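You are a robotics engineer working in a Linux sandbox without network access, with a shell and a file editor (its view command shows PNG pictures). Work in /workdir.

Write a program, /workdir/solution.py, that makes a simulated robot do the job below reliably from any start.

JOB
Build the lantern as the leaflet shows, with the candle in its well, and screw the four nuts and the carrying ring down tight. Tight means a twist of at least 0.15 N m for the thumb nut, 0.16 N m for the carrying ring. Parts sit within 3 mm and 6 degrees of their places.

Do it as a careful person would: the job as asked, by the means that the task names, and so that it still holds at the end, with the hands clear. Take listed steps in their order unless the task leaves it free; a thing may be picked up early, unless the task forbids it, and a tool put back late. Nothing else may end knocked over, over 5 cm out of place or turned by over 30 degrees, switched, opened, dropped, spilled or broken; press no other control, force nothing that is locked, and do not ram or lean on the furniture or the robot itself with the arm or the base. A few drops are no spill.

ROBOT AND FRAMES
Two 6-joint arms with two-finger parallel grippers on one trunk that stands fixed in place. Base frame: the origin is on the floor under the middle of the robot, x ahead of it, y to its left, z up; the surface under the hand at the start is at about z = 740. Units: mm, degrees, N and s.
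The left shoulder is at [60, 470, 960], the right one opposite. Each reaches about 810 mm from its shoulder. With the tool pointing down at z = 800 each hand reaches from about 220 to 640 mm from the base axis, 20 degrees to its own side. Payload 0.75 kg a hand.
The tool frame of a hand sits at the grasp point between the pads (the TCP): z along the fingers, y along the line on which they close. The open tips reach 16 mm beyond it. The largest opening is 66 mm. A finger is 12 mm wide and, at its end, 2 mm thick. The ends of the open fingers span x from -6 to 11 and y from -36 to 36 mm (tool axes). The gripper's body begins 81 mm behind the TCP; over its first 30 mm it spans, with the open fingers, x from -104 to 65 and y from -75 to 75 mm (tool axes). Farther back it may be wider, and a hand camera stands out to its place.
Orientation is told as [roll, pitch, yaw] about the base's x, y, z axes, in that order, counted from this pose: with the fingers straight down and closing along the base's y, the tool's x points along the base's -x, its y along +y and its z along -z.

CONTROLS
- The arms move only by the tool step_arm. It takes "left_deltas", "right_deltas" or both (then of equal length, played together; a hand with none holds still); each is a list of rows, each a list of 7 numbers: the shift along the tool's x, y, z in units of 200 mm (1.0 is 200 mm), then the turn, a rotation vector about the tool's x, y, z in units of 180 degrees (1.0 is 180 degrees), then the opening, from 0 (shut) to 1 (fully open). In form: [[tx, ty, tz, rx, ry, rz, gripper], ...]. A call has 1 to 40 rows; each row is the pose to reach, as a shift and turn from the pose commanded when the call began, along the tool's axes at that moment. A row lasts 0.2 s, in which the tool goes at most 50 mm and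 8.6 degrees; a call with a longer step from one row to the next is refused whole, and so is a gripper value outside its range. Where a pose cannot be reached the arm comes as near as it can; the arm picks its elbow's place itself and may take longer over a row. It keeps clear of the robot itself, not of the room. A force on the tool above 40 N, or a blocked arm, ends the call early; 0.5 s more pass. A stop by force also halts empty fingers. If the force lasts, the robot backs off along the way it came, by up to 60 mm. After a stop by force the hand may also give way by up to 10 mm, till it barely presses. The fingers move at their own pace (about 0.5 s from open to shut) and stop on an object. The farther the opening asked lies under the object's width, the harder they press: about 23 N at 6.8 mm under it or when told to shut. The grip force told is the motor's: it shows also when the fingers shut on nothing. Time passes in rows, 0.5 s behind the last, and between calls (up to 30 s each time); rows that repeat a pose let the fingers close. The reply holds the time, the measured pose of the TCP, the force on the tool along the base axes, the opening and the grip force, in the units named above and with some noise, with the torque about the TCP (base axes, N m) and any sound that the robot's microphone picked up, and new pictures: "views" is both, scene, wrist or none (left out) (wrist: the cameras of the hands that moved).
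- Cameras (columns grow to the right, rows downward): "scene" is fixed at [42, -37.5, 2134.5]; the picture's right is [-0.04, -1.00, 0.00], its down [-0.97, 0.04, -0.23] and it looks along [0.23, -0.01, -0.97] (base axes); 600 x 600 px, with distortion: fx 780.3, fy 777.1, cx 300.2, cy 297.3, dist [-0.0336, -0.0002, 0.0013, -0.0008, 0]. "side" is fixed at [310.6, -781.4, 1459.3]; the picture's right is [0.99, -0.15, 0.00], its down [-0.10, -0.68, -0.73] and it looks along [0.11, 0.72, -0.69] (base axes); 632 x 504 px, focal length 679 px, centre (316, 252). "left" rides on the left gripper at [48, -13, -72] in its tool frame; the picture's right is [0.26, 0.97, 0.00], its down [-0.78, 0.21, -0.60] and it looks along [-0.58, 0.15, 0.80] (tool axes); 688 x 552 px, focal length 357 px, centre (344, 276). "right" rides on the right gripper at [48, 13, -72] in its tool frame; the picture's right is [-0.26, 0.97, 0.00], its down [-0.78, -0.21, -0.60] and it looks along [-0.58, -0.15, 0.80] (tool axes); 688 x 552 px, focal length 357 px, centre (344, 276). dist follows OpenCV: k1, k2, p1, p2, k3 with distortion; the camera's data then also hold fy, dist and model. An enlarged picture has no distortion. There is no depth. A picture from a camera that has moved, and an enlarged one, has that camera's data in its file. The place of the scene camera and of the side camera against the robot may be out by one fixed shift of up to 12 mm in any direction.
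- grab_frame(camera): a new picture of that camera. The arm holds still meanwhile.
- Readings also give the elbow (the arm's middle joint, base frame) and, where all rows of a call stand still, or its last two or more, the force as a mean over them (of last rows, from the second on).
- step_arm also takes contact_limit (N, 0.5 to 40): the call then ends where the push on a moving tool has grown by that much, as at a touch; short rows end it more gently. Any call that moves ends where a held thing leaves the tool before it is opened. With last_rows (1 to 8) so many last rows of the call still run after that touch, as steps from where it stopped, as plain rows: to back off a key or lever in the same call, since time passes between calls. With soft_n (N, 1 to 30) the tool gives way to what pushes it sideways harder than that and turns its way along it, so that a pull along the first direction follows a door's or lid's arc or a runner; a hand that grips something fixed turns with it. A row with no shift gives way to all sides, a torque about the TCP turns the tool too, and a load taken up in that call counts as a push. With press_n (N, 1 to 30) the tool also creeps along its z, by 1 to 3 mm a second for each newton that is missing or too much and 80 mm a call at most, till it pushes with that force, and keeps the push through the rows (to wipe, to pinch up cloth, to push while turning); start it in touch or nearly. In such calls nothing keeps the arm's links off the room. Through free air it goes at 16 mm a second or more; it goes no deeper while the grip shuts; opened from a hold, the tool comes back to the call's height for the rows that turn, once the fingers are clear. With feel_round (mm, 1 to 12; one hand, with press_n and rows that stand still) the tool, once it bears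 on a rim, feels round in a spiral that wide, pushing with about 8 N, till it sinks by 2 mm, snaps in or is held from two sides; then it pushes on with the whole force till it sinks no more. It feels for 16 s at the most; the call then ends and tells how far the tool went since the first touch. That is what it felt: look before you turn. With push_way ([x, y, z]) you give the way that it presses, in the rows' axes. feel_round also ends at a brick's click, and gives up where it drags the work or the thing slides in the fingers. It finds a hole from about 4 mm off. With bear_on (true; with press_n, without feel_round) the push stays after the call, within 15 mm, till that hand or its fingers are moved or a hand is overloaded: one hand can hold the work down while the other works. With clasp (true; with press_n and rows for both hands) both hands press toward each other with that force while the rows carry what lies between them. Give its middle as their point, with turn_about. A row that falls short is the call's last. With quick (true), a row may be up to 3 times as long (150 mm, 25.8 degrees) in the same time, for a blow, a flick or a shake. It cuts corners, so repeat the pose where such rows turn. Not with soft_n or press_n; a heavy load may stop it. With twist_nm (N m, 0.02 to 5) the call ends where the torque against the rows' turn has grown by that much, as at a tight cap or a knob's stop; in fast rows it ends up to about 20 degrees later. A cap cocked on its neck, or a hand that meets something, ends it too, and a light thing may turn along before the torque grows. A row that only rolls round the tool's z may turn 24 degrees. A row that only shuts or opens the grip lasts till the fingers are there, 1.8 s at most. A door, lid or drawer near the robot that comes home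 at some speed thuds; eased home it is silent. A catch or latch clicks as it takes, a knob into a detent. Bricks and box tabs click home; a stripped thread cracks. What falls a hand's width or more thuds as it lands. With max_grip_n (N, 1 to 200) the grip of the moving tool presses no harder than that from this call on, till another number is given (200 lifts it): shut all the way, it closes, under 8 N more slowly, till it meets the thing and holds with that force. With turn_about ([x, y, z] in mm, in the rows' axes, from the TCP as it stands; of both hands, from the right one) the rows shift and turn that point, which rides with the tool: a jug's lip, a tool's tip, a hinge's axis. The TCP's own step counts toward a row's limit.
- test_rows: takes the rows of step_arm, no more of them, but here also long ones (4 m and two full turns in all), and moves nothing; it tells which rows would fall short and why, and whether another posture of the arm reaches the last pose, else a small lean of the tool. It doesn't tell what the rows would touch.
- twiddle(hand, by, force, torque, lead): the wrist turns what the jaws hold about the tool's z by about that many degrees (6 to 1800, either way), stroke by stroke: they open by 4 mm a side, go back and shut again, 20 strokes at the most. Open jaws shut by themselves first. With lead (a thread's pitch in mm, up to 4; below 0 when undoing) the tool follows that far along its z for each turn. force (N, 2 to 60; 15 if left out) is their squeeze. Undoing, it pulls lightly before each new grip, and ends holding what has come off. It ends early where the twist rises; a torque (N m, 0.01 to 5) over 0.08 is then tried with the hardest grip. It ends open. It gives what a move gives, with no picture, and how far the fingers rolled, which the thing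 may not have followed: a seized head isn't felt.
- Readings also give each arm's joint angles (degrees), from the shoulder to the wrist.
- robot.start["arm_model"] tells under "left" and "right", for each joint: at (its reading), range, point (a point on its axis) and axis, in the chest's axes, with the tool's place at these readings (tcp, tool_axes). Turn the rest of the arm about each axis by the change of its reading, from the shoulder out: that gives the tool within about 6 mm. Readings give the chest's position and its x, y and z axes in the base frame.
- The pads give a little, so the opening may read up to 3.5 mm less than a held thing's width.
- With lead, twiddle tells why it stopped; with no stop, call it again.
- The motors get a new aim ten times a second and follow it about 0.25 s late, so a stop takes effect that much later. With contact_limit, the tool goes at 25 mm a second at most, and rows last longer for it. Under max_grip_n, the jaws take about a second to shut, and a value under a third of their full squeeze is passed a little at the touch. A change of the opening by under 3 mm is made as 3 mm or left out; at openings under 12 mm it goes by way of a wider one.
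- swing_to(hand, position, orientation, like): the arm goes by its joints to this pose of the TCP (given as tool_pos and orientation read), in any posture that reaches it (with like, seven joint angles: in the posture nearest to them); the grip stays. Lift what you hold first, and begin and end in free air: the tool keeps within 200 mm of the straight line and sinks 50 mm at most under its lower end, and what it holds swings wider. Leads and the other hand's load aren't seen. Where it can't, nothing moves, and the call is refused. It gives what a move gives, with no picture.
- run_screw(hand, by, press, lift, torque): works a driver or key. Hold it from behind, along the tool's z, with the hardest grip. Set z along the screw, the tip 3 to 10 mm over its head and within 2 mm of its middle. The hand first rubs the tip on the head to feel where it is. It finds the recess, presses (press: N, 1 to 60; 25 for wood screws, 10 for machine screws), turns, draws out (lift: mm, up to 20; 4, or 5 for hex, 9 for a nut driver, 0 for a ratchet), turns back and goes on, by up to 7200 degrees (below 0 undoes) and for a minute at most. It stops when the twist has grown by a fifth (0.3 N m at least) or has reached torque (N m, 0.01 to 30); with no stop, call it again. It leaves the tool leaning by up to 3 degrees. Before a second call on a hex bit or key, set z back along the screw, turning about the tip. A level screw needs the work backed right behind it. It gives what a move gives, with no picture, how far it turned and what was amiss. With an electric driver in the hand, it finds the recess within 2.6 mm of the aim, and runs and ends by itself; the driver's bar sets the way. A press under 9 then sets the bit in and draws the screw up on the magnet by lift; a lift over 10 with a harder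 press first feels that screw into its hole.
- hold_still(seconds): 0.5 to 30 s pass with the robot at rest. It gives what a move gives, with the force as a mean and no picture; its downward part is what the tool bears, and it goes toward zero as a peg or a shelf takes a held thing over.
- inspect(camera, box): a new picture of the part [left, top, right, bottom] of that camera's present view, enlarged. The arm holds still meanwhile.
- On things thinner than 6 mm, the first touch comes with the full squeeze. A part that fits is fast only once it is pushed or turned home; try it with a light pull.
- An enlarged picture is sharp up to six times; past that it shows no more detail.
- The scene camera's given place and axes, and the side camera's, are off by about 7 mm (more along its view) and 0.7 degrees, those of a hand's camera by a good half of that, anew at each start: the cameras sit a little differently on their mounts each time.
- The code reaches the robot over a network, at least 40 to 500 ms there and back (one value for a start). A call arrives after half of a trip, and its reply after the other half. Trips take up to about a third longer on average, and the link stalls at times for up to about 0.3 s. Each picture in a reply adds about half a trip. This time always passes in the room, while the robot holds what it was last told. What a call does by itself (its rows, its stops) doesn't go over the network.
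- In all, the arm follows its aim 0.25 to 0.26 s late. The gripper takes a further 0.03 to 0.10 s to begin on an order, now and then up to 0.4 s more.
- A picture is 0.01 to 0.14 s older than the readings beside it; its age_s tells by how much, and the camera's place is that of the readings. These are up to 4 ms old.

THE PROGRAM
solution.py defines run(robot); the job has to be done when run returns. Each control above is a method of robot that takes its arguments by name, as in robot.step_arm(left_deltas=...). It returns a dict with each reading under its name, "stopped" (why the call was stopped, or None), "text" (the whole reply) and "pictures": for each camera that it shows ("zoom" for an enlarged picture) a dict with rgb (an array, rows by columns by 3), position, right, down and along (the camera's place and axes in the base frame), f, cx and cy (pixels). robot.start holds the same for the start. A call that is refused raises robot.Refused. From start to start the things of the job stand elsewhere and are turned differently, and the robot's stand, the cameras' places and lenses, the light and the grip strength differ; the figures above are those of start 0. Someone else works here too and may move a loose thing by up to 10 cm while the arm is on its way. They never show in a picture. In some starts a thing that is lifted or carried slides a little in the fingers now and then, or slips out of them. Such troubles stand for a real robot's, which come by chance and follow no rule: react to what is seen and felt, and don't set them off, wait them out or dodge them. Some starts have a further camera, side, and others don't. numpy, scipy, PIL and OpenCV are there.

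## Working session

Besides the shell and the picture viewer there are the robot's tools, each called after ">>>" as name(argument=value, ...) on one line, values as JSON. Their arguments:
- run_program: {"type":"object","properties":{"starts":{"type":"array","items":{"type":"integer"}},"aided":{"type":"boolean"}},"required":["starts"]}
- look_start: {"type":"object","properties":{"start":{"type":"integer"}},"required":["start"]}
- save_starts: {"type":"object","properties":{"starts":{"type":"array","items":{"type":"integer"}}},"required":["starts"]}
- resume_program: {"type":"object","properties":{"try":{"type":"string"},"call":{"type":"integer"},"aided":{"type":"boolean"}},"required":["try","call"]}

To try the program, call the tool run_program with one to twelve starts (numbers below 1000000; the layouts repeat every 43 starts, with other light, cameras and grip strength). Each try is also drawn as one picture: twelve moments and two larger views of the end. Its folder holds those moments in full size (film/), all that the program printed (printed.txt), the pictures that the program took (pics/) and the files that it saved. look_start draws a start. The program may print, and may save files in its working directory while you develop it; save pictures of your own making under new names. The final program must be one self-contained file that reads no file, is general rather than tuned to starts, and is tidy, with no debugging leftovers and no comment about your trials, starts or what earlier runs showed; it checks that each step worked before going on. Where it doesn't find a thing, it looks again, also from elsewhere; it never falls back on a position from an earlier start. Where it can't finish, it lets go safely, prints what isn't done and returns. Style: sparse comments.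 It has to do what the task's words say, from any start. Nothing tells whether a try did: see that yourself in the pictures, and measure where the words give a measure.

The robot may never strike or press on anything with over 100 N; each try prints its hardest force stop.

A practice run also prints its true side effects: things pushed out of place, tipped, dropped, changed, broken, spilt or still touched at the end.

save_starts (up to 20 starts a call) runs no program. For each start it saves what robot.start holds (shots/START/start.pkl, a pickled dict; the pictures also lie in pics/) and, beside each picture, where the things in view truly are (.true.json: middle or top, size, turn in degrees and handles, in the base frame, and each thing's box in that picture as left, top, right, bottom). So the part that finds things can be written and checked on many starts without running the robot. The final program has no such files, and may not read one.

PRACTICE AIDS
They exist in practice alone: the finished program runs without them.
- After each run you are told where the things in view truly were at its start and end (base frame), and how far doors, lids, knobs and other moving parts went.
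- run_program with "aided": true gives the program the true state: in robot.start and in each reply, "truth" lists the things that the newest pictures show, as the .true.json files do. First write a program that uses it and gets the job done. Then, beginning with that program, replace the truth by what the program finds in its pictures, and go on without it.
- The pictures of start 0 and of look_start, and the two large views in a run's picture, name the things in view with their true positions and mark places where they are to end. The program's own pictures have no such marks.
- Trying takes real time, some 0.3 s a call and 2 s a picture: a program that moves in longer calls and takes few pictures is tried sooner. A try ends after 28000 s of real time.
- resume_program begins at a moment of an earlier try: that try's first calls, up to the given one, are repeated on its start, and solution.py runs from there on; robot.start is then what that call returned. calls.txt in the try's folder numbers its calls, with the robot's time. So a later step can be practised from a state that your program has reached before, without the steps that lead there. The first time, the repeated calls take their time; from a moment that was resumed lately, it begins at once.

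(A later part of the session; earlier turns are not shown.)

>>> run_program(starts=[50,53,56,60,62,66,71,83,84,88,91,125])

```text
start 50: the program ran to its end; ended at 2960 s after 1824 calls; force stops 0; side effects: none; picture: runs/039_start50/film.png
truly, at the start (base frame, mm): lantern base middle [471.0, 101.0, 819.0], turned 14.0 degrees; grooved corner post middle [560.0, -80.0, 810.0], turned -90.0 degrees; lantern pane middle [480.0, 250.0, 803.0], turned -90.0 degrees; grooved corner post middle [630.0, -80.0, 810.0], turned 0.0 degrees; lantern pane middle [530.0, 250.0, 803.0], turned -90.0 degrees; grooved corner post middle [560.0, -150.0, 810.0], turned 0.0 degrees; lantern pane middle [580.0, 250.0, 803.0], turned -90.0 degrees; grooved corner post middle [630.0, -150.0, 810.0], turned 90.0 degrees; lantern pane middle [630.0, 250.0, 803.0], turned -90.0 degrees; flameless pillar candle middle [647.0, 124.0, 778.0], turned -161.0 degrees; lantern roof middle [672.0, -277.0, 774.0], turned -91.0 degrees; copper cowl middle [389.0, 287.0, 748.0], turned 2.0 degrees; thumb nut middle [399.0, -177.0, 746.0], turned -128.0 degrees; thumb nut middle [601.0, 51.0, 746.0], turned 150.0 degrees; thumb nut middle [571.0, -240.0, 746.0], turned -95.0 degrees; thumb nut middle [446.0, -235.0, 746.0], turned 88.0 degrees
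truly, at the end (base frame, mm): lantern base middle [359.0, 85.0, 819.0], turned -8.0 degrees; grooved corner post middle [317.0, 141.0, 819.0], turned -98.0 degrees; lantern pane middle [310.0, 91.0, 821.0], turned -98.0 degrees; grooved corner post middle [402.0, 28.0, 819.0], turned 82.0 degrees; lantern pane middle [409.0, 77.0, 821.0], turned -98.0 degrees; grooved corner post middle [303.0, 42.0, 819.0], turned -8.0 degrees; lantern pane middle [353.0, 35.0, 821.0], turned 172.0 degrees; grooved corner post middle [416.0, 127.0, 819.0], turned 171.0 degrees; lantern pane middle [367.0, 134.0, 821.0], turned 172.0 degrees; flameless pillar candle middle [360.0, 86.0, 797.0], turned 100.0 degrees; lantern roof middle [359.0, 85.0, 913.0], turned -9.0 degrees; copper cowl middle [359.0, 84.0, 931.0], turned -37.0 degrees; thumb nut middle [303.0, 42.0, 893.0], turned -140.0 degrees; thumb nut middle [416.0, 127.0, 893.0], turned 92.0 degrees; thumb nut middle [402.0, 28.0, 893.0], turned -98.0 degrees; thumb nut middle [317.0, 141.0, 893.0], turned -158.0 degrees
The lantern is built.

start 53: the program ran to its end; ended at 2341 s after 1302 calls; force stops 0; side effects: none; picture: runs/039_start53/film.png
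truly, at the start (base frame, mm): lantern base middle [358.0, -222.0, 819.0], turned 94.0 degrees; grooved corner post middle [460.0, -380.0, 810.0], turned -90.0 degrees; lantern pane middle [380.0, -50.0, 803.0], turned -90.0 degrees; grooved corner post middle [530.0, -380.0, 810.0], turned 0.0 degrees; lantern pane middle [430.0, -50.0, 803.0], turned -90.0 degrees; grooved corner post middle [460.0, -450.0, 810.0], turned 0.0 degrees; lantern pane middle [480.0, -50.0, 803.0], turned -90.0 degrees; grooved corner post middle [530.0, -450.0, 810.0], turned 90.0 degrees; lantern pane middle [530.0, -50.0, 803.0], turned -90.0 degrees; flameless pillar candle middle [406.0, 109.0, 778.0], turned -57.0 degrees; lantern roof middle [543.0, -574.0, 774.0], turned 176.0 degrees; copper cowl middle [245.0, -59.0, 748.0], turned 23.0 degrees; thumb nut middle [279.0, -391.0, 746.0], turned -36.0 degrees; thumb nut middle [316.0, -452.0, 746.0], turned -17.0 degrees; thumb nut middle [227.0, -177.0, 746.0], turned 19.0 degrees; thumb nut middle [534.0, -260.0, 746.0], turned 111.0 degrees
truly, at the end (base frame, mm): lantern base middle [357.0, -219.0, 819.0], turned 89.0 degrees; grooved corner post middle [308.0, -167.0, 819.0], turned -91.0 degrees; lantern pane middle [356.0, -268.0, 821.0], turned 179.0 degrees; grooved corner post middle [306.0, -268.0, 819.0], turned -1.0 degrees; lantern pane middle [307.0, -217.0, 821.0], turned -91.0 degrees; grooved corner post middle [406.0, -270.0, 819.0], turned 89.0 degrees; lantern pane middle [407.0, -219.0, 821.0], turned -91.0 degrees; grooved corner post middle [408.0, -170.0, 819.0], turned 179.0 degrees; lantern pane middle [357.0, -169.0, 821.0], turned -1.0 degrees; flameless pillar candle middle [357.0, -218.0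, 797.0], turned -119.0 degrees; lantern roof middle [357.0, -218.0, 913.0], turned 179.0 degrees; copper cowl middle [357.0, -217.0, 931.0], turned -9.0 degrees; thumb nut middle [308.0, -168.0, 893.0], turned -25.0 degrees; thumb nut middle [306.0, -268.0, 893.0], turned 5.0 degrees; thumb nut middle [408.0, -170.0, 893.0], turned -39.0 degrees; thumb nut middle [406.0, -270.0, 893.0], turned 84.0 degrees
the ring has moved
The lantern is built.

start 56: the program ran to its end; ended at 2815 s after 1425 calls; force stops 0; side effects: none; picture: runs/039_start56/film.png
truly, at the start (base frame, mm): lantern base middle [491.0, -41.0, 819.0], turned -7.0 degrees; grooved corner post middle [460.0, -230.0, 810.0], turned -90.0 degrees; lantern pane middle [380.0, 100.0, 803.0], turned -90.0 degrees; grooved corner post middle [530.0, -230.0, 810.0], turned 0.0 degrees; lantern pane middle [430.0, 100.0, 803.0], turned -90.0 degrees; grooved corner post middle [460.0, -300.0, 810.0], turned 0.0 degrees; lantern pane middle [480.0, 100.0, 803.0], turned -90.0 degrees; grooved corner post middle [530.0, -300.0, 810.0], turned 90.0 degrees; lantern pane middle [530.0, 100.0, 803.0], turned -90.0 degrees; flameless pillar candle middle [285.0, 260.0, 778.0], turned -50.0 degrees; lantern roof middle [435.0, -428.0, 774.0], turned -88.0 degrees; copper cowl middle [344.0, -52.0, 748.0], turned 150.0 degrees; thumb nut middle [643.0, -344.0, 746.0], turned 82.0 degrees; thumb nut middle [502.0, -154.0, 746.0], turned 141.0 degrees; thumb nut middle [586.0, -211.0, 746.0], turned -178.0 degrees; thumb nut middle [233.0, -344.0, 746.0], turned -122.0 degrees
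truly, at the end (base frame, mm): lantern base middle [302.0, -54.0, 819.0], turned -20.0 degrees; grooved corner post middle [272.0, 10.0, 819.0], turned -110.0 degrees; lantern pane middle [284.0, -101.0, 821.0], turned -20.0 degrees; grooved corner post middle [238.0, -84.0, 819.0], turned -20.0 degrees; lantern pane middle [319.0, -7.0, 821.0], turned 160.0 degrees; grooved corner post middle [332.0, -118.0, 819.0], turned 70.0 degrees; lantern pane middle [255.0, -36.0, 821.0], turned -110.0 degrees; grooved corner post middle [366.0, -24.0, 819.0], turned 160.0 degrees; lantern pane middle [349.0, -71.0, 821.0], turned -110.0 degrees; flameless pillar candle middle [302.0, -53.0, 797.0], turned -84.0 degrees; lantern roof middle [302.0, -54.0, 913.0], turned -21.0 degrees; copper cowl middle [301.0, -53.0, 931.0], turned 162.0 degrees; thumb nut middle [366.0, -24.0, 893.0], turned 96.0 degrees; thumb nut middle [272.0, 10.0, 893.0], turned 137.0 degrees; thumb nut middle [238.0, -84.0, 893.0], turned -171.0 degrees; thumb nut middle [332.0, -118.0, 893.0], turned -143.0 degrees
the base did not arrive
the cowl is not where it was
the cowl cannot be brought to its place
the arm was stopped on its way
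the arm was stopped on its way
the ring has moved
the ring is not in the fingers
The lantern is built.

start 60: the program ran to its end; ended at 3090 s after 1688 calls; force stops 0; side effects: none; picture: runs/039_start60/film.png
truly, at the start (base frame, mm): lantern base middle [451.0, -12.0, 819.0], turned 31.0 degrees; grooved corner post middle [510.0, -180.0, 810.0], turned -90.0 degrees; lantern pane middle [430.0, 150.0, 803.0], turned -90.0 degrees; grooved corner post middle [580.0, -180.0, 810.0], turned 0.0 degrees; lantern pane middle [480.0, 150.0, 803.0], turned -90.0 degrees; grooved corner post middle [510.0, -250.0, 810.0], turned 0.0 degrees; lantern pane middle [530.0, 150.0, 803.0], turned -90.0 degrees; grooved corner post middle [580.0, -250.0, 810.0], turned 90.0 degrees; lantern pane middle [580.0, 150.0, 803.0], turned -90.0 degrees; flameless pillar candle middle [287.0, 222.0, 778.0], turned 64.0 degrees; lantern roof middle [566.0, -368.0, 774.0], turned 154.0 degrees; copper cowl middle [547.0, 333.0, 748.0], turned 58.0 degrees; thumb nut middle [296.0, -45.0, 746.0], turned -41.0 degrees; thumb nut middle [281.0, -369.0, 746.0], turned 147.0 degrees; thumb nut middle [583.0, -2.0, 746.0], turned -40.0 degrees; thumb nut middle [367.0, -187.0, 746.0], turned -174.0 degrees
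truly, at the end (base frame, mm): lantern base middle [332.0, -50.0, 819.0], turned -25.0 degrees; grooved corner post middle [309.0, 16.0, 819.0], turned -115.0 degrees; lantern pane middle [288.0, -28.0, 821.0], turned -116.0 degrees; grooved corner post middle [266.0, -74.0, 819.0], turned -26.0 degrees; lantern pane middle [354.0, -5.0, 821.0], turned 155.0 degrees; grooved corner post middle [356.0, -117.0, 819.0], turned 64.0 degrees; lantern pane middle [378.0, -71.0, 821.0], turned -115.0 degrees; grooved corner post middle [399.0, -26.0, 819.0], turned 155.0 degrees; lantern pane middle [310.0, -95.0, 821.0], turned -26.0 degrees; flameless pillar candle middle [332.0, -49.0, 797.0], turned 20.0 degrees; lantern roof middle [332.0, -51.0, 913.0], turned 154.0 degrees; copper cowl middle [331.0, -50.0, 931.0], turned -22.0 degrees; thumb nut middle [356.0, -117.0, 893.0], turned -97.0 degrees; thumb nut middle [266.0, -74.0, 893.0], turned 140.0 degrees; thumb nut middle [399.0, -26.0, 893.0], turned -27.0 degrees; thumb nut middle [309.0, 17.0, 893.0], turned 155.0 degrees
the arm was stopped on its way
the arm was stopped on its way
The lantern is built.

start 62: the program ran to its end; ended at 2119 s after 1241 calls; force stops 0; side effects: none; picture: runs/039_start62/film.png
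truly, at the start (base frame, mm): lantern base middle [319.0, -122.0, 819.0], turned 69.0 degrees; grooved corner post middle [460.0, -230.0, 810.0], turned -90.0 degrees; lantern pane middle [380.0, 100.0, 803.0], turned -90.0 degrees; grooved corner post middle [530.0, -230.0, 810.0], turned 0.0 degrees; lantern pane middle [430.0, 100.0, 803.0], turned -90.0 degrees; grooved corner post middle [460.0, -300.0, 810.0], turned 0.0 degrees; lantern pane middle [480.0, 100.0, 803.0], turned -90.0 degrees; grooved corner post middle [530.0, -300.0, 810.0], turned 90.0 degrees; lantern pane middle [530.0, 100.0, 803.0], turned -90.0 degrees; flameless pillar candle middle [535.0, 254.0, 778.0], turned -99.0 degrees; lantern roof middle [464.0, -415.0, 774.0], turned -86.0 degrees; copper cowl middle [261.0, 131.0, 748.0], turned -179.0 degrees; thumb nut middle [260.0, -369.0, 746.0], turned -137.0 degrees; thumb nut middle [392.0, -314.0, 746.0], turned 11.0 degrees; thumb nut middle [322.0, 13.0, 746.0], turned 41.0 degrees; thumb nut middle [271.0, 35.0, 746.0], turned 48.0 degrees
truly, at the end (base frame, mm): lantern base middle [319.0, -127.0, 819.0], turned 67.0 degrees; grooved corner post middle [293.0, -61.0, 819.0], turned -113.0 degrees; lantern pane middle [365.0, -147.0, 821.0], turned -113.0 degrees; grooved corner post middle [254.0, -154.0, 819.0], turned -23.0 degrees; lantern pane middle [300.0, -173.0, 821.0], turned -23.0 degrees; grooved corner post middle [346.0, -193.0, 819.0], turned 67.0 degrees; lantern pane middle [339.0, -82.0, 821.0], turned -23.0 degrees; grooved corner post middle [385.0, -101.0, 819.0], turned 157.0 degrees; lantern pane middle [274.0, -107.0, 821.0], turned -113.0 degrees; flameless pillar candle middle [320.0, -128.0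, 797.0], turned -32.0 degrees; lantern roof middle [320.0, -127.0, 913.0], turned -23.0 degrees; copper cowl middle [321.0, -127.0, 931.0], turned 161.0 degrees; thumb nut middle [345.0, -193.0, 893.0], turned -148.0 degrees; thumb nut middle [385.0, -101.0, 893.0], turned 11.0 degrees; thumb nut middle [253.0, -153.0, 893.0], turned 42.0 degrees; thumb nut middle [293.0, -61.0, 893.0], turned 8.0 degrees
The lantern is built.

start 66: the program ran to its end; ended at 2623 s after 1603 calls; force stops 0; side effects: none; picture: runs/039_start66/film.png
truly, at the start (base frame, mm): lantern base middle [412.0, -119.0, 819.0], turned -90.0 degrees; grooved corner post middle [460.0, -280.0, 810.0], turned -90.0 degrees; lantern pane middle [380.0, 50.0, 803.0], turned -90.0 degrees; grooved corner post middle [530.0, -280.0, 810.0], turned 0.0 degrees; lantern pane middle [430.0, 50.0, 803.0], turned -90.0 degrees; grooved corner post middle [460.0, -350.0, 810.0], turned 0.0 degrees; lantern pane middle [480.0, 50.0, 803.0], turned -90.0 degrees; grooved corner post middle [530.0, -350.0, 810.0], turned 90.0 degrees; lantern pane middle [530.0, 50.0, 803.0], turned -90.0 degrees; flameless pillar candle middle [496.0, 180.0, 778.0], turned 125.0 degrees; lantern roof middle [453.0, -476.0, 774.0], turned 171.0 degrees; copper cowl middle [261.0, -57.0, 748.0], turned -112.0 degrees; thumb nut middle [458.0, -223.0, 746.0], turned 102.0 degrees; thumb nut middle [612.0, -303.0, 746.0], turned 54.0 degrees; thumb nut middle [330.0, -362.0, 746.0], turned 160.0 degrees; thumb nut middle [559.0, -136.0, 746.0], turned 37.0 degrees
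truly, at the end (base frame, mm): lantern base middle [311.0, -96.0, 819.0], turned -110.0 degrees; grooved corner post middle [280.0, -32.0, 819.0], turned -110.0 degrees; lantern pane middle [358.0, -113.0, 821.0], turned -110.0 degrees; grooved corner post middle [246.0, -126.0, 819.0], turned -19.0 degrees; lantern pane middle [293.0, -143.0, 821.0], turned -20.0 degrees; grooved corner post middle [341.0, -160.0, 819.0], turned 69.0 degrees; lantern pane middle [327.0, -50.0, 821.0], turned -20.0 degrees; grooved corner post middle [375.0, -66.0, 819.0], turned 160.0 degrees; lantern pane middle [263.0, -80.0, 821.0], turned -110.0 degrees; flameless pillar candle middle [311.0, -95.0, 797.0], turned 59.0 degrees; lantern roof middle [312.0, -97.0, 913.0], turned -110.0 degrees; copper cowl middle [311.0, -96.0, 931.0], turned -132.0 degrees; thumb nut middle [281.0, -32.0, 893.0], turned 92.0 degrees; thumb nut middle [375.0, -66.0, 893.0], turned 83.0 degrees; thumb nut middle [247.0, -126.0, 893.0], turned 177.0 degrees; thumb nut middle [341.0, -160.0, 893.0], turned 24.0 degrees
the ring is not in the fingers
the ring has moved
The lantern is built.

start 71: the program ran to its end; ended at 2180 s after 1350 calls; force stops 0; side effects: none; picture: runs/039_start71/film.png
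truly, at the start (base frame, mm): lantern base middle [432.0, -126.0, 819.0], turned 112.0 degrees; grooved corner post middle [560.0, -280.0, 810.0], turned -90.0 degrees; lantern pane middle [480.0, 50.0, 803.0], turned -90.0 degrees; grooved corner post middle [630.0, -280.0, 810.0], turned 0.0 degrees; lantern pane middle [530.0, 50.0, 803.0], turned -90.0 degrees; grooved corner post middle [560.0, -350.0, 810.0], turned 0.0 degrees; lantern pane middle [580.0, 50.0, 803.0], turned -90.0 degrees; grooved corner post middle [630.0, -350.0, 810.0], turned 90.0 degrees; lantern pane middle [630.0, 50.0, 803.0], turned -90.0 degrees; flameless pillar candle middle [342.0, 102.0, 778.0], turned 6.0 degrees; lantern roof middle [615.0, -472.0, 774.0], turned -5.0 degrees; copper cowl middle [461.0, 261.0, 748.0], turned 69.0 degrees; thumb nut middle [376.0, -282.0, 746.0], turned -86.0 degrees; thumb nut middle [660.0, -123.0, 746.0], turned 91.0 degrees; thumb nut middle [333.0, -272.0, 746.0], turned 5.0 degrees; thumb nut middle [680.0, -169.0, 746.0], turned -146.0 degrees
truly, at the end (base frame, mm): lantern base middle [371.0, -132.0, 819.0], turned 81.0 degrees; grooved corner post middle [329.0, -75.0, 819.0], turned -99.0 degrees; lantern pane middle [420.0, -139.0, 821.0], turned -99.0 degrees; grooved corner post middle [314.0, -174.0, 819.0], turned -9.0 degrees; lantern pane middle [321.0, -125.0, 821.0], turned -99.0 degrees; grooved corner post middle [413.0, -189.0, 819.0], turned 81.0 degrees; lantern pane middle [363.0, -181.0, 821.0], turned -8.0 degrees; grooved corner post middle [428.0, -90.0, 819.0], turned 172.0 degrees; lantern pane middle [378.0, -83.0, 821.0], turned -9.0 degrees; flameless pillar candle middle [371.0, -132.0, 797.0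], turned -17.0 degrees; lantern roof middle [372.0, -131.0, 913.0], turned 81.0 degrees; copper cowl middle [371.0, -132.0, 931.0], turned -26.0 degrees; thumb nut middle [413.0, -189.0, 893.0], turned -95.0 degrees; thumb nut middle [428.0, -90.0, 893.0], turned 123.0 degrees; thumb nut middle [314.0, -174.0, 893.0], turned -5.0 degrees; thumb nut middle [329.0, -75.0, 893.0], turned 72.0 degrees
the ring has moved
The lantern is built.

start 83: the program ran to its end; ended at 1966 s after 1229 calls; force stops 0; side effects: none; picture: runs/039_start83/film.png
truly, at the start (base frame, mm): lantern base middle [492.0, -115.0, 819.0], turned -9.0 degrees; grooved corner post middle [460.0, -280.0, 810.0], turned -90.0 degrees; lantern pane middle [380.0, 50.0, 803.0], turned -90.0 degrees; grooved corner post middle [530.0, -280.0, 810.0], turned 0.0 degrees; lantern pane middle [430.0, 50.0, 803.0], turned -90.0 degrees; grooved corner post middle [460.0, -350.0, 810.0], turned 0.0 degrees; lantern pane middle [480.0, 50.0, 803.0], turned -90.0 degrees; grooved corner post middle [530.0, -350.0, 810.0], turned 90.0 degrees; lantern pane middle [530.0, 50.0, 803.0], turned -90.0 degrees; flameless pillar candle middle [313.0, 203.0, 778.0], turned -103.0 degrees; lantern roof middle [549.0, -474.0, 774.0], turned 39.0 degrees; copper cowl middle [412.0, 213.0, 748.0], turned 109.0 degrees; thumb nut middle [335.0, -33.0, 746.0], turned -88.0 degrees; thumb nut middle [314.0, -165.0, 746.0], turned 85.0 degrees; thumb nut middle [252.0, -242.0, 746.0], turned -111.0 degrees; thumb nut middle [435.0, -238.0, 746.0], turned -13.0 degrees
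truly, at the end (base frame, mm): lantern base middle [300.0, -103.0, 819.0], turned -27.0 degrees; grooved corner post middle [278.0, -35.0, 819.0], turned -117.0 degrees; lantern pane middle [345.0, -125.0, 821.0], turned -117.0 degrees; grooved corner post middle [233.0, -126.0, 819.0], turned -27.0 degrees; lantern pane middle [278.0, -148.0, 821.0], turned -26.0 degrees; grooved corner post middle [323.0, -170.0, 819.0], turned 63.0 degrees; lantern pane middle [323.0, -59.0, 821.0], turned -27.0 degrees; grooved corner post middle [368.0, -81.0, 819.0], turned 153.0 degrees; lantern pane middle [256.0, -81.0, 821.0], turned -117.0 degrees; flameless pillar candle middle [300.0, -103.0, 797.0], turned -130.0 degrees; lantern roof middle [300.0, -102.0, 913.0], turned 63.0 degrees; copper cowl middle [300.0, -103.0, 931.0], turned 53.0 degrees; thumb nut middle [278.0, -36.0, 893.0], turned -87.0 degrees; thumb nut middle [323.0, -170.0, 893.0], turned 55.0 degrees; thumb nut middle [233.0, -125.0, 893.0], turned -100.0 degrees; thumb nut middle [367.0, -81.0, 893.0], turned -9.0 degrees
the nut is not where it was
The lantern is built.

start 84: the program ran to its end; ended at 1917 s after 1222 calls; force stops 0; side effects: none; picture: runs/039_start84/film.png
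truly, at the start (base frame, mm): lantern base middle [571.0, 5.0, 819.0], turned 107.0 degrees; grooved corner post middle [560.0, -130.0, 810.0], turned -90.0 degrees; lantern pane middle [480.0, 200.0, 803.0], turned -90.0 degrees; grooved corner post middle [630.0, -130.0, 810.0], turned 0.0 degrees; lantern pane middle [530.0, 200.0, 803.0], turned -90.0 degrees; grooved corner post middle [560.0, -200.0, 810.0], turned 0.0 degrees; lantern pane middle [580.0, 200.0, 803.0], turned -90.0 degrees; grooved corner post middle [630.0, -200.0, 810.0], turned 90.0 degrees; lantern pane middle [630.0, 200.0, 803.0], turned -90.0 degrees; flameless pillar candle middle [598.0, 343.0, 778.0], turned -109.0 degrees; lantern roof middle [433.0, -312.0, 774.0], turned 167.0 degrees; copper cowl middle [418.0, 4.0, 748.0], turned 139.0 degrees; thumb nut middle [460.0, -142.0, 746.0], turned 140.0 degrees; thumb nut middle [456.0, -192.0, 746.0], turned -139.0 degrees; thumb nut middle [645.0, -281.0, 746.0], turned 64.0 degrees; thumb nut middle [564.0, -275.0, 746.0], turned -168.0 degrees
truly, at the end (base frame, mm): lantern base middle [367.0, -13.0, 819.0], turned 85.0 degrees; grooved corner post middle [321.0, 41.0, 819.0], turned -94.0 degrees; lantern pane middle [317.0, -9.0, 821.0], turned -95.0 degrees; grooved corner post middle [312.0, -59.0, 819.0], turned -5.0 degrees; lantern pane middle [371.0, 37.0, 821.0], turned 175.0 degrees; grooved corner post middle [413.0, -67.0, 819.0], turned 85.0 degrees; lantern pane middle [417.0, -17.0, 821.0], turned -95.0 degrees; grooved corner post middle [421.0, 32.0, 819.0], turned 175.0 degrees; lantern pane middle [362.0, -63.0, 821.0], turned -4.0 degrees; flameless pillar candle middle [365.0, -14.0, 797.0], turned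 -159.0 degrees; lantern roof middle [366.0, -14.0, 913.0], turned 175.0 degrees; copper cowl middle [366.0, -14.0, 931.0], turned 133.0 degrees; thumb nut middle [313.0, -59.0, 893.0], turned 149.0 degrees; thumb nut middle [412.0, -67.0, 893.0], turned -149.0 degrees; thumb nut middle [421.0, 33.0, 893.0], turned 68.0 degrees; thumb nut middle [321.0, 41.0, 893.0], turned -136.0 degrees
the cowl is not where it was
the ring has moved
The lantern is built.

start 88: the program ran to its end; ended at 2769 s after 1600 calls; force stops 0; side effects: none; picture: runs/039_start88/film.png
truly, at the start (base frame, mm): lantern base middle [407.0, -23.0, 819.0], turned -85.0 degrees; grooved corner post middle [460.0, -180.0, 810.0], turned -90.0 degrees; lantern pane middle [380.0, 150.0, 803.0], turned -90.0 degrees; grooved corner post middle [530.0, -180.0, 810.0], turned 0.0 degrees; lantern pane middle [430.0, 150.0, 803.0], turned -90.0 degrees; grooved corner post middle [460.0, -250.0, 810.0], turned 0.0 degrees; lantern pane middle [480.0, 150.0, 803.0], turned -90.0 degrees; grooved corner post middle [530.0, -250.0, 810.0], turned 90.0 degrees; lantern pane middle [530.0, 150.0, 803.0], turned -90.0 degrees; flameless pillar candle middle [480.0, 264.0, 778.0], turned -141.0 degrees; lantern roof middle [596.0, -392.0, 774.0], turned -174.0 degrees; copper cowl middle [268.0, -239.0, 748.0], turned 9.0 degrees; thumb nut middle [293.0, -116.0, 746.0], turned 152.0 degrees; thumb nut middle [335.0, -176.0, 746.0], turned -111.0 degrees; thumb nut middle [237.0, -17.0, 746.0], turned -130.0 degrees; thumb nut middle [547.0, 25.0, 746.0], turned -120.0 degrees
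truly, at the end (base frame, mm): lantern base middle [311.0, 1.0, 819.0], turned -106.0 degrees; grooved corner post middle [277.0, 63.0, 819.0], turned -106.0 degrees; lantern pane middle [263.0, 15.0, 821.0], turned -106.0 degrees; grooved corner post middle [249.0, -33.0, 819.0], turned -16.0 degrees; lantern pane middle [297.0, -48.0, 821.0], turned 163.0 degrees; grooved corner post middle [345.0, -61.0, 819.0], turned 75.0 degrees; lantern pane middle [325.0, 49.0, 821.0], turned -16.0 degrees; grooved corner post middle [373.0, 35.0, 819.0], turned 164.0 degrees; lantern pane middle [359.0, -12.0, 821.0], turned -106.0 degrees; flameless pillar candle middle [310.0, 2.0, 797.0], turned 157.0 degrees; lantern roof middle [310.0, 1.0, 913.0], turned -107.0 degrees; copper cowl middle [310.0, 1.0, 931.0], turned 22.0 degrees; thumb nut middle [276.0, 63.0, 893.0], turned 21.0 degrees; thumb nut middle [249.0, -33.0, 893.0], turned -126.0 degrees; thumb nut middle [345.0, -61.0, 893.0], turned -137.0 degrees; thumb nut middle [372.0, 35.0, 893.0], turned -165.0 degrees
The lantern is built.

start 91: the program ran to its end; ended at 2237 s after 1325 calls; force stops 0; side effects: none; picture: runs/039_start91/film.png
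truly, at the start (base frame, mm): lantern base middle [402.0, -39.0, 819.0], turned 145.0 degrees; grooved corner post middle [410.0, -180.0, 810.0], turned -90.0 degrees; lantern pane middle [330.0, 150.0, 803.0], turned -90.0 degrees; grooved corner post middle [480.0, -180.0, 810.0], turned 0.0 degrees; lantern pane middle [380.0, 150.0, 803.0], turned -90.0 degrees; grooved corner post middle [410.0, -250.0, 810.0], turned 0.0 degrees; lantern pane middle [430.0, 150.0, 803.0], turned -90.0 degrees; grooved corner post middle [480.0, -250.0, 810.0], turned 90.0 degrees; lantern pane middle [480.0, 150.0, 803.0], turned -90.0 degrees; flameless pillar candle middle [241.0, 231.0, 778.0], turned 4.0 degrees; lantern roof middle [263.0, -372.0, 774.0], turned 113.0 degrees; copper cowl middle [239.0, -92.0, 748.0], turned -10.0 degrees; thumb nut middle [556.0, -246.0, 746.0], turned -93.0 degrees; thumb nut middle [428.0, -324.0, 746.0], turned -143.0 degrees; thumb nut middle [342.0, -247.0, 746.0], turned -42.0 degrees; thumb nut middle [588.0, -340.0, 746.0], turned -14.0 degrees
truly, at the end (base frame, mm): lantern base middle [288.0, -5.0, 819.0], turned 161.0 degrees; grooved corner post middle [258.0, 59.0, 819.0], turned -108.0 degrees; lantern pane middle [305.0, 42.0, 821.0], turned -20.0 degrees; grooved corner post middle [225.0, -35.0, 819.0], turned -18.0 degrees; lantern pane middle [241.0, 12.0, 821.0], turned -110.0 degrees; grooved corner post middle [319.0, -69.0, 819.0], turned 71.0 degrees; lantern pane middle [271.0, -52.0, 821.0], turned 160.0 degrees; grooved corner post middle [352.0, 25.0, 819.0], turned 161.0 degrees; lantern pane middle [335.0, -21.0, 821.0], turned -110.0 degrees; flameless pillar candle middle [289.0, -6.0, 797.0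], turned 0.0 degrees; lantern roof middle [289.0, -6.0, 913.0], turned 160.0 degrees; copper cowl middle [289.0, -5.0, 931.0], turned 31.0 degrees; thumb nut middle [352.0, 26.0, 893.0], turned -76.0 degrees; thumb nut middle [319.0, -68.0, 893.0], turned -128.0 degrees; thumb nut middle [225.0, -35.0, 893.0], turned -49.0 degrees; thumb nut middle [258.0, 59.0, 893.0], turned 19.0 degrees
The lantern is built.

start 125: the program ran to its end; ended at 2054 s after 1315 calls; force stops 0; side effects: none; picture: runs/039_start125/film.png
truly, at the start (base frame, mm): lantern base middle [467.0, 83.0, 819.0], turned 103.0 degrees; grooved corner post middle [410.0, -80.0, 810.0], turned -90.0 degrees; lantern pane middle [330.0, 250.0, 803.0], turned -90.0 degrees; grooved corner post middle [480.0, -80.0, 810.0], turned 0.0 degrees; lantern pane middle [380.0, 250.0, 803.0], turned -90.0 degrees; grooved corner post middle [410.0, -150.0, 810.0], turned 0.0 degrees; lantern pane middle [430.0, 250.0, 803.0], turned -90.0 degrees; grooved corner post middle [480.0, -150.0, 810.0], turned 90.0 degrees; lantern pane middle [480.0, 250.0, 803.0], turned -90.0 degrees; flameless pillar candle middle [238.0, 182.0, 778.0], turned 124.0 degrees; lantern roof middle [286.0, -276.0, 774.0], turned -178.0 degrees; copper cowl middle [246.0, 333.0, 748.0], turned 26.0 degrees; thumb nut middle [245.0, -131.0, 746.0], turned 171.0 degrees; thumb nut middle [184.0, 32.0, 746.0], turned -135.0 degrees; thumb nut middle [544.0, -44.0, 746.0], turned -112.0 degrees; thumb nut middle [217.0, 97.0, 746.0], turned 153.0 degrees
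truly, at the end (base frame, mm): lantern base middle [318.0, 54.0, 819.0], turned 102.0 degrees; grooved corner post middle [357.0, 113.0, 819.0], turned -168.0 degrees; lantern pane middle [367.0, 63.0, 821.0], turned -78.0 degrees; grooved corner post middle [279.0, -6.0, 819.0], turned 13.0 degrees; lantern pane middle [269.0, 43.0, 821.0], turned -78.0 degrees; grooved corner post middle [259.0, 92.0, 819.0], turned -78.0 degrees; lantern pane middle [307.0, 102.0, 821.0], turned -168.0 degrees; grooved corner post middle [377.0, 15.0, 819.0], turned 102.0 degrees; lantern pane middle [329.0, 4.0, 821.0], turned -168.0 degrees; flameless pillar candle middle [317.0, 53.0, 797.0], turned 124.0 degrees; lantern roof middle [318.0, 53.0, 913.0], turned -168.0 degrees; copper cowl middle [318.0, 53.0, 931.0], turned 9.0 degrees; thumb nut middle [279.0, -6.0, 893.0], turned 179.0 degrees; thumb nut middle [356.0, 113.0, 893.0], turned -159.0 degrees; thumb nut middle [377.0, 15.0, 893.0], turned -122.0 degrees; thumb nut middle [258.0, 92.0, 893.0], turned 150.0 degrees
the nut is not where it was
the arm was stopped on its way
the nut is not where it was
The lantern is built.
```

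```bash
cd /workdir; ls; ls runs | tail -20; cmp solution.py runs/039_start50/solution.py && echo same; ls runs/039_start50 runs/039_start50/film; wc solution.py
```

```text
dev
pics
runs
shots
solution.py
start0
view
038_start54
038_start58
038_start74
038_start76
038_start78
038_start80
038_start81
038_start82
039_start125
039_start50
039_start53
039_start56
039_start60
039_start62
039_start66
039_start71
039_start83
039_start84
039_start88
039_start91
same
runs/039_start50:
calls.txt
film
film.png
pics
printed.txt
solution.py

runs/039_start50/film:
00_0s.png
01_45s.png
02_142s.png
03_240s.png
04_484s.png
05_743s.png
06_1023s.png
07_1261s.png
08_1728s.png
09_2125s.png
10_2754s.png
11_2960s.png
  2508  15170 119344 solution.py
```

```bash
cd /workdir; for s in 50 53 56 60 62 66 71 83 84 88 91 125; do echo "== $s"; cat runs/039_start$s/printed.txt; tail -1 runs/039_start$s/calls.txt; done; cat dev/mont.py
```

```text
== 50
The lantern is built.
1824 2959.6 s step_arm
== 53
the ring has moved
The lantern is built.
1302 2340.5 s step_arm
== 56
the base did not arrive
the cowl is not where it was
the cowl cannot be brought to its place
the arm was stopped on its way
the arm was stopped on its way
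the ring has moved
the ring is not in the fingers
The lantern is built.
1425 2814.4 s step_arm
== 60
the arm was stopped on its way
the arm was stopped on its way
The lantern is built.
1688 3089.9 s step_arm
== 62
The lantern is built.
1241 2118.5 s step_arm
== 66
the ring is not in the fingers
the ring has moved
The lantern is built.
1603 2623.3 s step_arm
== 71
the ring has moved
The lantern is built.
1350 2179.5 s step_arm
== 83
the nut is not where it was
The lantern is built.
1229 1965.8 s step_arm
== 84
the cowl is not where it was
the ring has moved
The lantern is built.
1222 1916.5 s step_arm
== 88
The lantern is built.
1600 2769.1 s step_arm
== 91
The lantern is built.
1325 2236.4 s step_arm
== 125
the nut is not where it was
the arm was stopped on its way
the nut is not where it was
The lantern is built.
1315 2054.1 s step_arm
import sys,cv2,numpy as np
def mont(files,out,cols,scale=1.0,labels=None):
    ims=[cv2.imread(f) if isinstance(f,str) else f for f in files]
    h=max(i.shape[0] for i in ims);w=max(i.shape[1] for i in ims)
    rows=(len(ims)+cols-1)//cols
    M=np.zeros((rows*h,cols*w,3),np.uint8)
    for k,i in enumerate(ims):
        r,c=divmod(k,cols); M[r*h:r*h+i.shape[0],c*w:c*w+i.shape[1]]=i
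        if labels: cv2.putText(M,str(labels[k]),(c*w+5,r*h+20),0,0.6,(0,255,255),2)
    if scale!=1: M=cv2.resize(M,None,fx=scale,fy=scale,interpolation=cv2.INTER_AREA if scale<1 else cv2.INTER_CUBIC)
    cv2.imwrite(out,M)
if __name__=='__main__':
    mont(sys.argv[4:],sys.argv[1],int(sys.argv[2]),float(sys.argv[3]),[f.split('/')[-1][:-4] for f in sys.argv[4:]])
```

View /workdir/runs/039_start56/film.png

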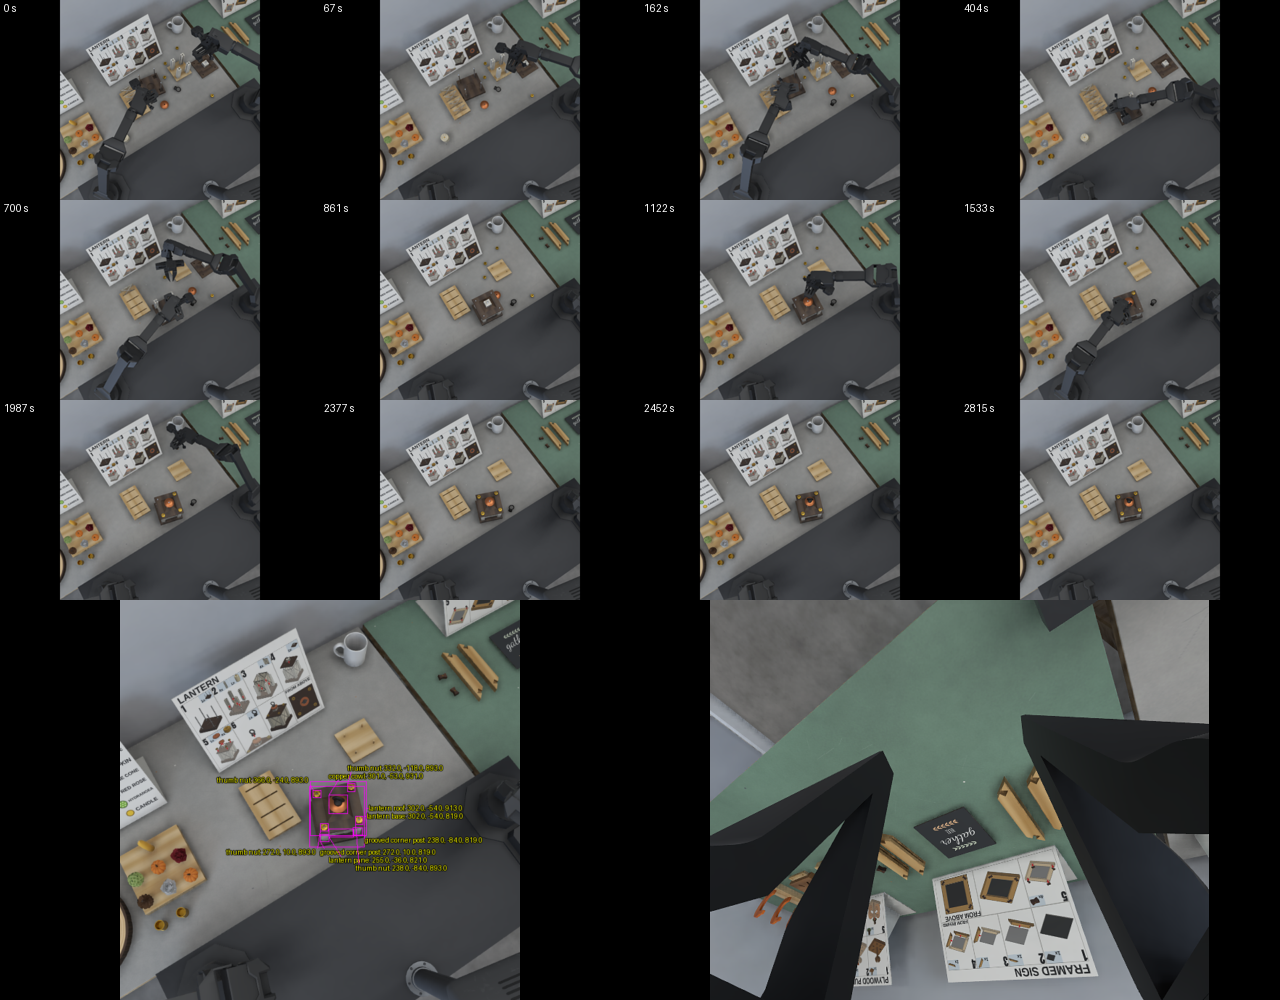

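```bash
cd /workdir; python3 -c "
import cv2
print(cv2.imread('runs/039_start56/film.png').shape, cv2.imread('runs/039_start56/film/00_0s.png').shape)"; ls runs/039_start56/pics | head -20; ls runs/039_start56/pics | wc -l; head -20 runs/039_start56/calls.txt
```

```text
(1000, 1280, 3) (400, 640, 3)
000_left.json
000_left.png
000_right.json
000_right.png
000_scene.json
000_scene.png
000_side.json
000_side.png
003_scene.json
003_scene.png
004_side.json
004_side.png
005_zoom.json
005_zoom.png
006_zoom.json
006_zoom.png
007_zoom.json
007_zoom.png
009_zoom.json
009_zoom.png
554
1 6.0 s step_arm
2 6.4 s grab_frame
3 7.1 s grab_frame
4 8.2 s inspect
5 10.0 s inspect
6 11.6 s inspect
7 13.1 s inspect
8 15.6 s inspect
9 16.5 s inspect
10 17.4 s inspect
11 18.3 s inspect
12 19.2 s inspect
13 20.2 s inspect
14 21.1 s inspect
15 22.1 s inspect
16 22.9 s inspect
17 23.9 s inspect
18 25.4 s inspect
19 26.4 s inspect
20 27.4 s inspect
```

```bash
cd /workdir; for s in 50 53 56 60 62 66 71 83 84 88 91 125; do echo "$s: $(ls runs/039_start$s/pics/*.png | sort -t/ -k4 -V | tail -6 | xargs -n1 basename | tr '\n' ' ')"; done; sed -n 1,140p solution.py
```

```text
50: 1826_left.png 1837_left.png 1847_left.png 1857_left.png 1867_left.png 1895_left.png 
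53: 1306_right.png 1317_right.png 1326_right.png 1337_right.png 1349_right.png 1373_right.png 
56: 1427_right.png 1438_right.png 1450_right.png 1460_right.png 1471_right.png 1495_right.png 
60: 1693_right.png 1703_right.png 1712_right.png 1725_right.png 1736_right.png 1761_right.png 
62: 1234_right.png 1244_right.png 1256_right.png 1266_right.png 1276_right.png 1309_right.png 
66: 1606_right.png 1618_right.png 1628_right.png 1638_right.png 1648_right.png 1674_right.png 
71: 1357_right.png 1371_right.png 1383_right.png 1393_right.png 1404_right.png 1416_right.png 
83: 1221_right.png 1230_right.png 1240_right.png 1251_right.png 1262_right.png 1291_right.png 
84: 1210_right.png 1224_right.png 1235_right.png 1245_right.png 1256_right.png 1286_right.png 
88: 1597_left.png 1610_left.png 1620_left.png 1630_left.png 1640_left.png 1673_left.png 
91: 1332_right.png 1342_right.png 1352_right.png 1363_right.png 1373_right.png 1394_right.png 
125: 1294_left.png 1306_left.png 1315_left.png 1324_left.png 1334_left.png 1378_left.png 
from functools import cache
from itertools import product

import cv2
import numpy as np
from scipy.optimize import linear_sum_assignment
from scipy.spatial import ConvexHull
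from scipy.spatial.transform import Rotation

X, Y, Z = np.eye(3)
SIDE = {"left": -1, "right": 1}
TOOL_DOWN = np.diag([-1.0, 1.0, -1.0])
CORNERS = [(1, 1), (-1, 1), (-1, -1), (1, -1)]
UPPER, FORE, HAND = float(np.hypot(60, 300)), 300.0, 199.75
MAX_GAP, TIP, TABLE = 66.0, 17.3, 740.0
PAD = np.array([2.0, 0, TIP - 2])
rng = np.random.default_rng(0)


class Trouble(Exception):
    """A step did not work out."""


# ---------------------------------------------------------------- geometry

def norm(v):
    return np.linalg.norm(v, axis=-1)


def unit(v):
    v = np.asarray(v, float)
    return v / (norm(v)[..., None] + 1e-12)


def rot(v):
    return cv2.Rodrigues(np.radians(np.asarray(v, float)))[0]


def rotvec(R):
    return np.degrees(Rotation.from_matrix(R[:3, :3]).as_rotvec())


def pose(p=(0, 0, 0), R=None):
    T = np.eye(4)
    T[:3, 3] = p
    if R is not None:
        T[:3, :3] = R
    return T


def flat(x, y, z, yaw=0.0):
    return pose((x, y, z), rot((0, 0, yaw)))


def inv(T):
    return pose(-T[:3, :3].T @ T[:3, 3], T[:3, :3].T)


def apply(T, P):
    return np.asarray(P, float) @ T[:3, :3].T + T[:3, 3]


def shifted(T, d):
    return pose(d) @ T


def turned(T, turn, about):
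    return pose(about) @ pose(R=rot(turn)) @ pose(-np.asarray(about)) @ T


def twist(x):
    return pose(x[:3], rot(x[3:]))


def untwist(T):
    return np.r_[T[:3, 3], rotvec(T)]


def yaw_of(T):
    return np.degrees(np.arctan2(T[1, 0] - T[0, 1], T[0, 0] + T[1, 1]))


def lean_of(T):
    return np.degrees(np.arccos(np.clip(T[..., 2, 2], -1, 1)))


def wrap(a, period=360):
    return (a + period / 2) % period - period / 2


def heading(deg):
    return np.array([np.cos(np.radians(deg)), np.sin(np.radians(deg)), 0.0])


def skew(v):
    return np.array([[0, -v[2], v[1]], [v[2], 0, -v[0]], [-v[1], v[0], 0]])


def adjoint(T):
    A = np.zeros((6, 6))
    A[:3, :3] = A[3:, 3:] = T[:3, :3]
    A[:3, 3:] = np.radians(skew(T[:3, 3]) @ T[:3, :3])
    return A


def shoulder(hand):
    return np.array([60.0, -470.0 * SIDE[hand], 960.0])


def chain(hand, q):
    """The tool's pose, and each joint's axis and a point on it."""
    s, start = SIDE[hand], shoulder(hand)
    R1 = rot((0, 0, s * q[0]))
    R2 = R1 @ rot((0, q[1], 0))
    R3 = R2 @ rot((0, q[2], 0))
    R4 = R3 @ rot((0, 0, s * q[3]))
    R5 = R4 @ rot((0, q[4], 0))
    elbow = start + R2 @ (60, 0, 300)
    wrist = elbow + FORE * R3[:, 2]
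    axes = np.array([s * Z, R1[:, 1], R1[:, 1], s * R3[:, 2], R4[:, 1], s * R5[:, 2]])
    points = np.array([start, start, elbow, wrist, wrist, wrist])
    return pose(wrist + HAND * R5[:, 2], R5 @ rot((0, 0, s * q[5]))), axes, points


def forward(hand, q):
    return chain(hand, q)[0]


def inverse(hand, T, near=None):
    """Joint angles for one pose or many, with the elbow up; near chooses between the two wrist postures."""
    s = SIDE[hand]
    w = T[..., :3, 3] - HAND * T[..., :3, 2] - shoulder(hand)
    turn = np.arctan2(w[..., 1], w[..., 0])
    bend = np.arccos(np.clip((norm(w) ** 2 - UPPER ** 2 - FORE ** 2) / (2 * UPPER * FORE), -1, 1))
    lift = np.arctan2(norm(w[..., :2]), w[..., 2]) - np.arctan2(FORE * np.sin(bend), UPPER + FORE * np.cos(bend))
    across = np.stack([-np.sin(turn), np.cos(turn), 0 * turn], -1)
    along = np.stack([np.cos(turn) * np.sin(lift + bend), np.sin(turn) * np.sin(lift + bend), np.cos(lift + bend)], -1)
    M = np.stack([np.cross(across, along), across, along], -2) @ T[..., :3, :3]
    crook = np.arctan2(60, 300)
    q = np.degrees(np.stack([s * turn, lift - crook, bend + crook, s * np.arctan2(M[..., 1, 2], M[..., 0, 2]),
```

```bash
cd /workdir; F=""; for s in 50 53 56 60 62 66 71 83 84 88 91 125; do f=$(ls runs/039_start$s/pics/*.png | sort -t/ -k4 -V | tail -1); cp $f /tmp/end_$s.png; F="$F /tmp/end_$s.png"; done; python3 dev/mont.py view/a.png 4 0.6 $F
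```

```text
(no output)
```

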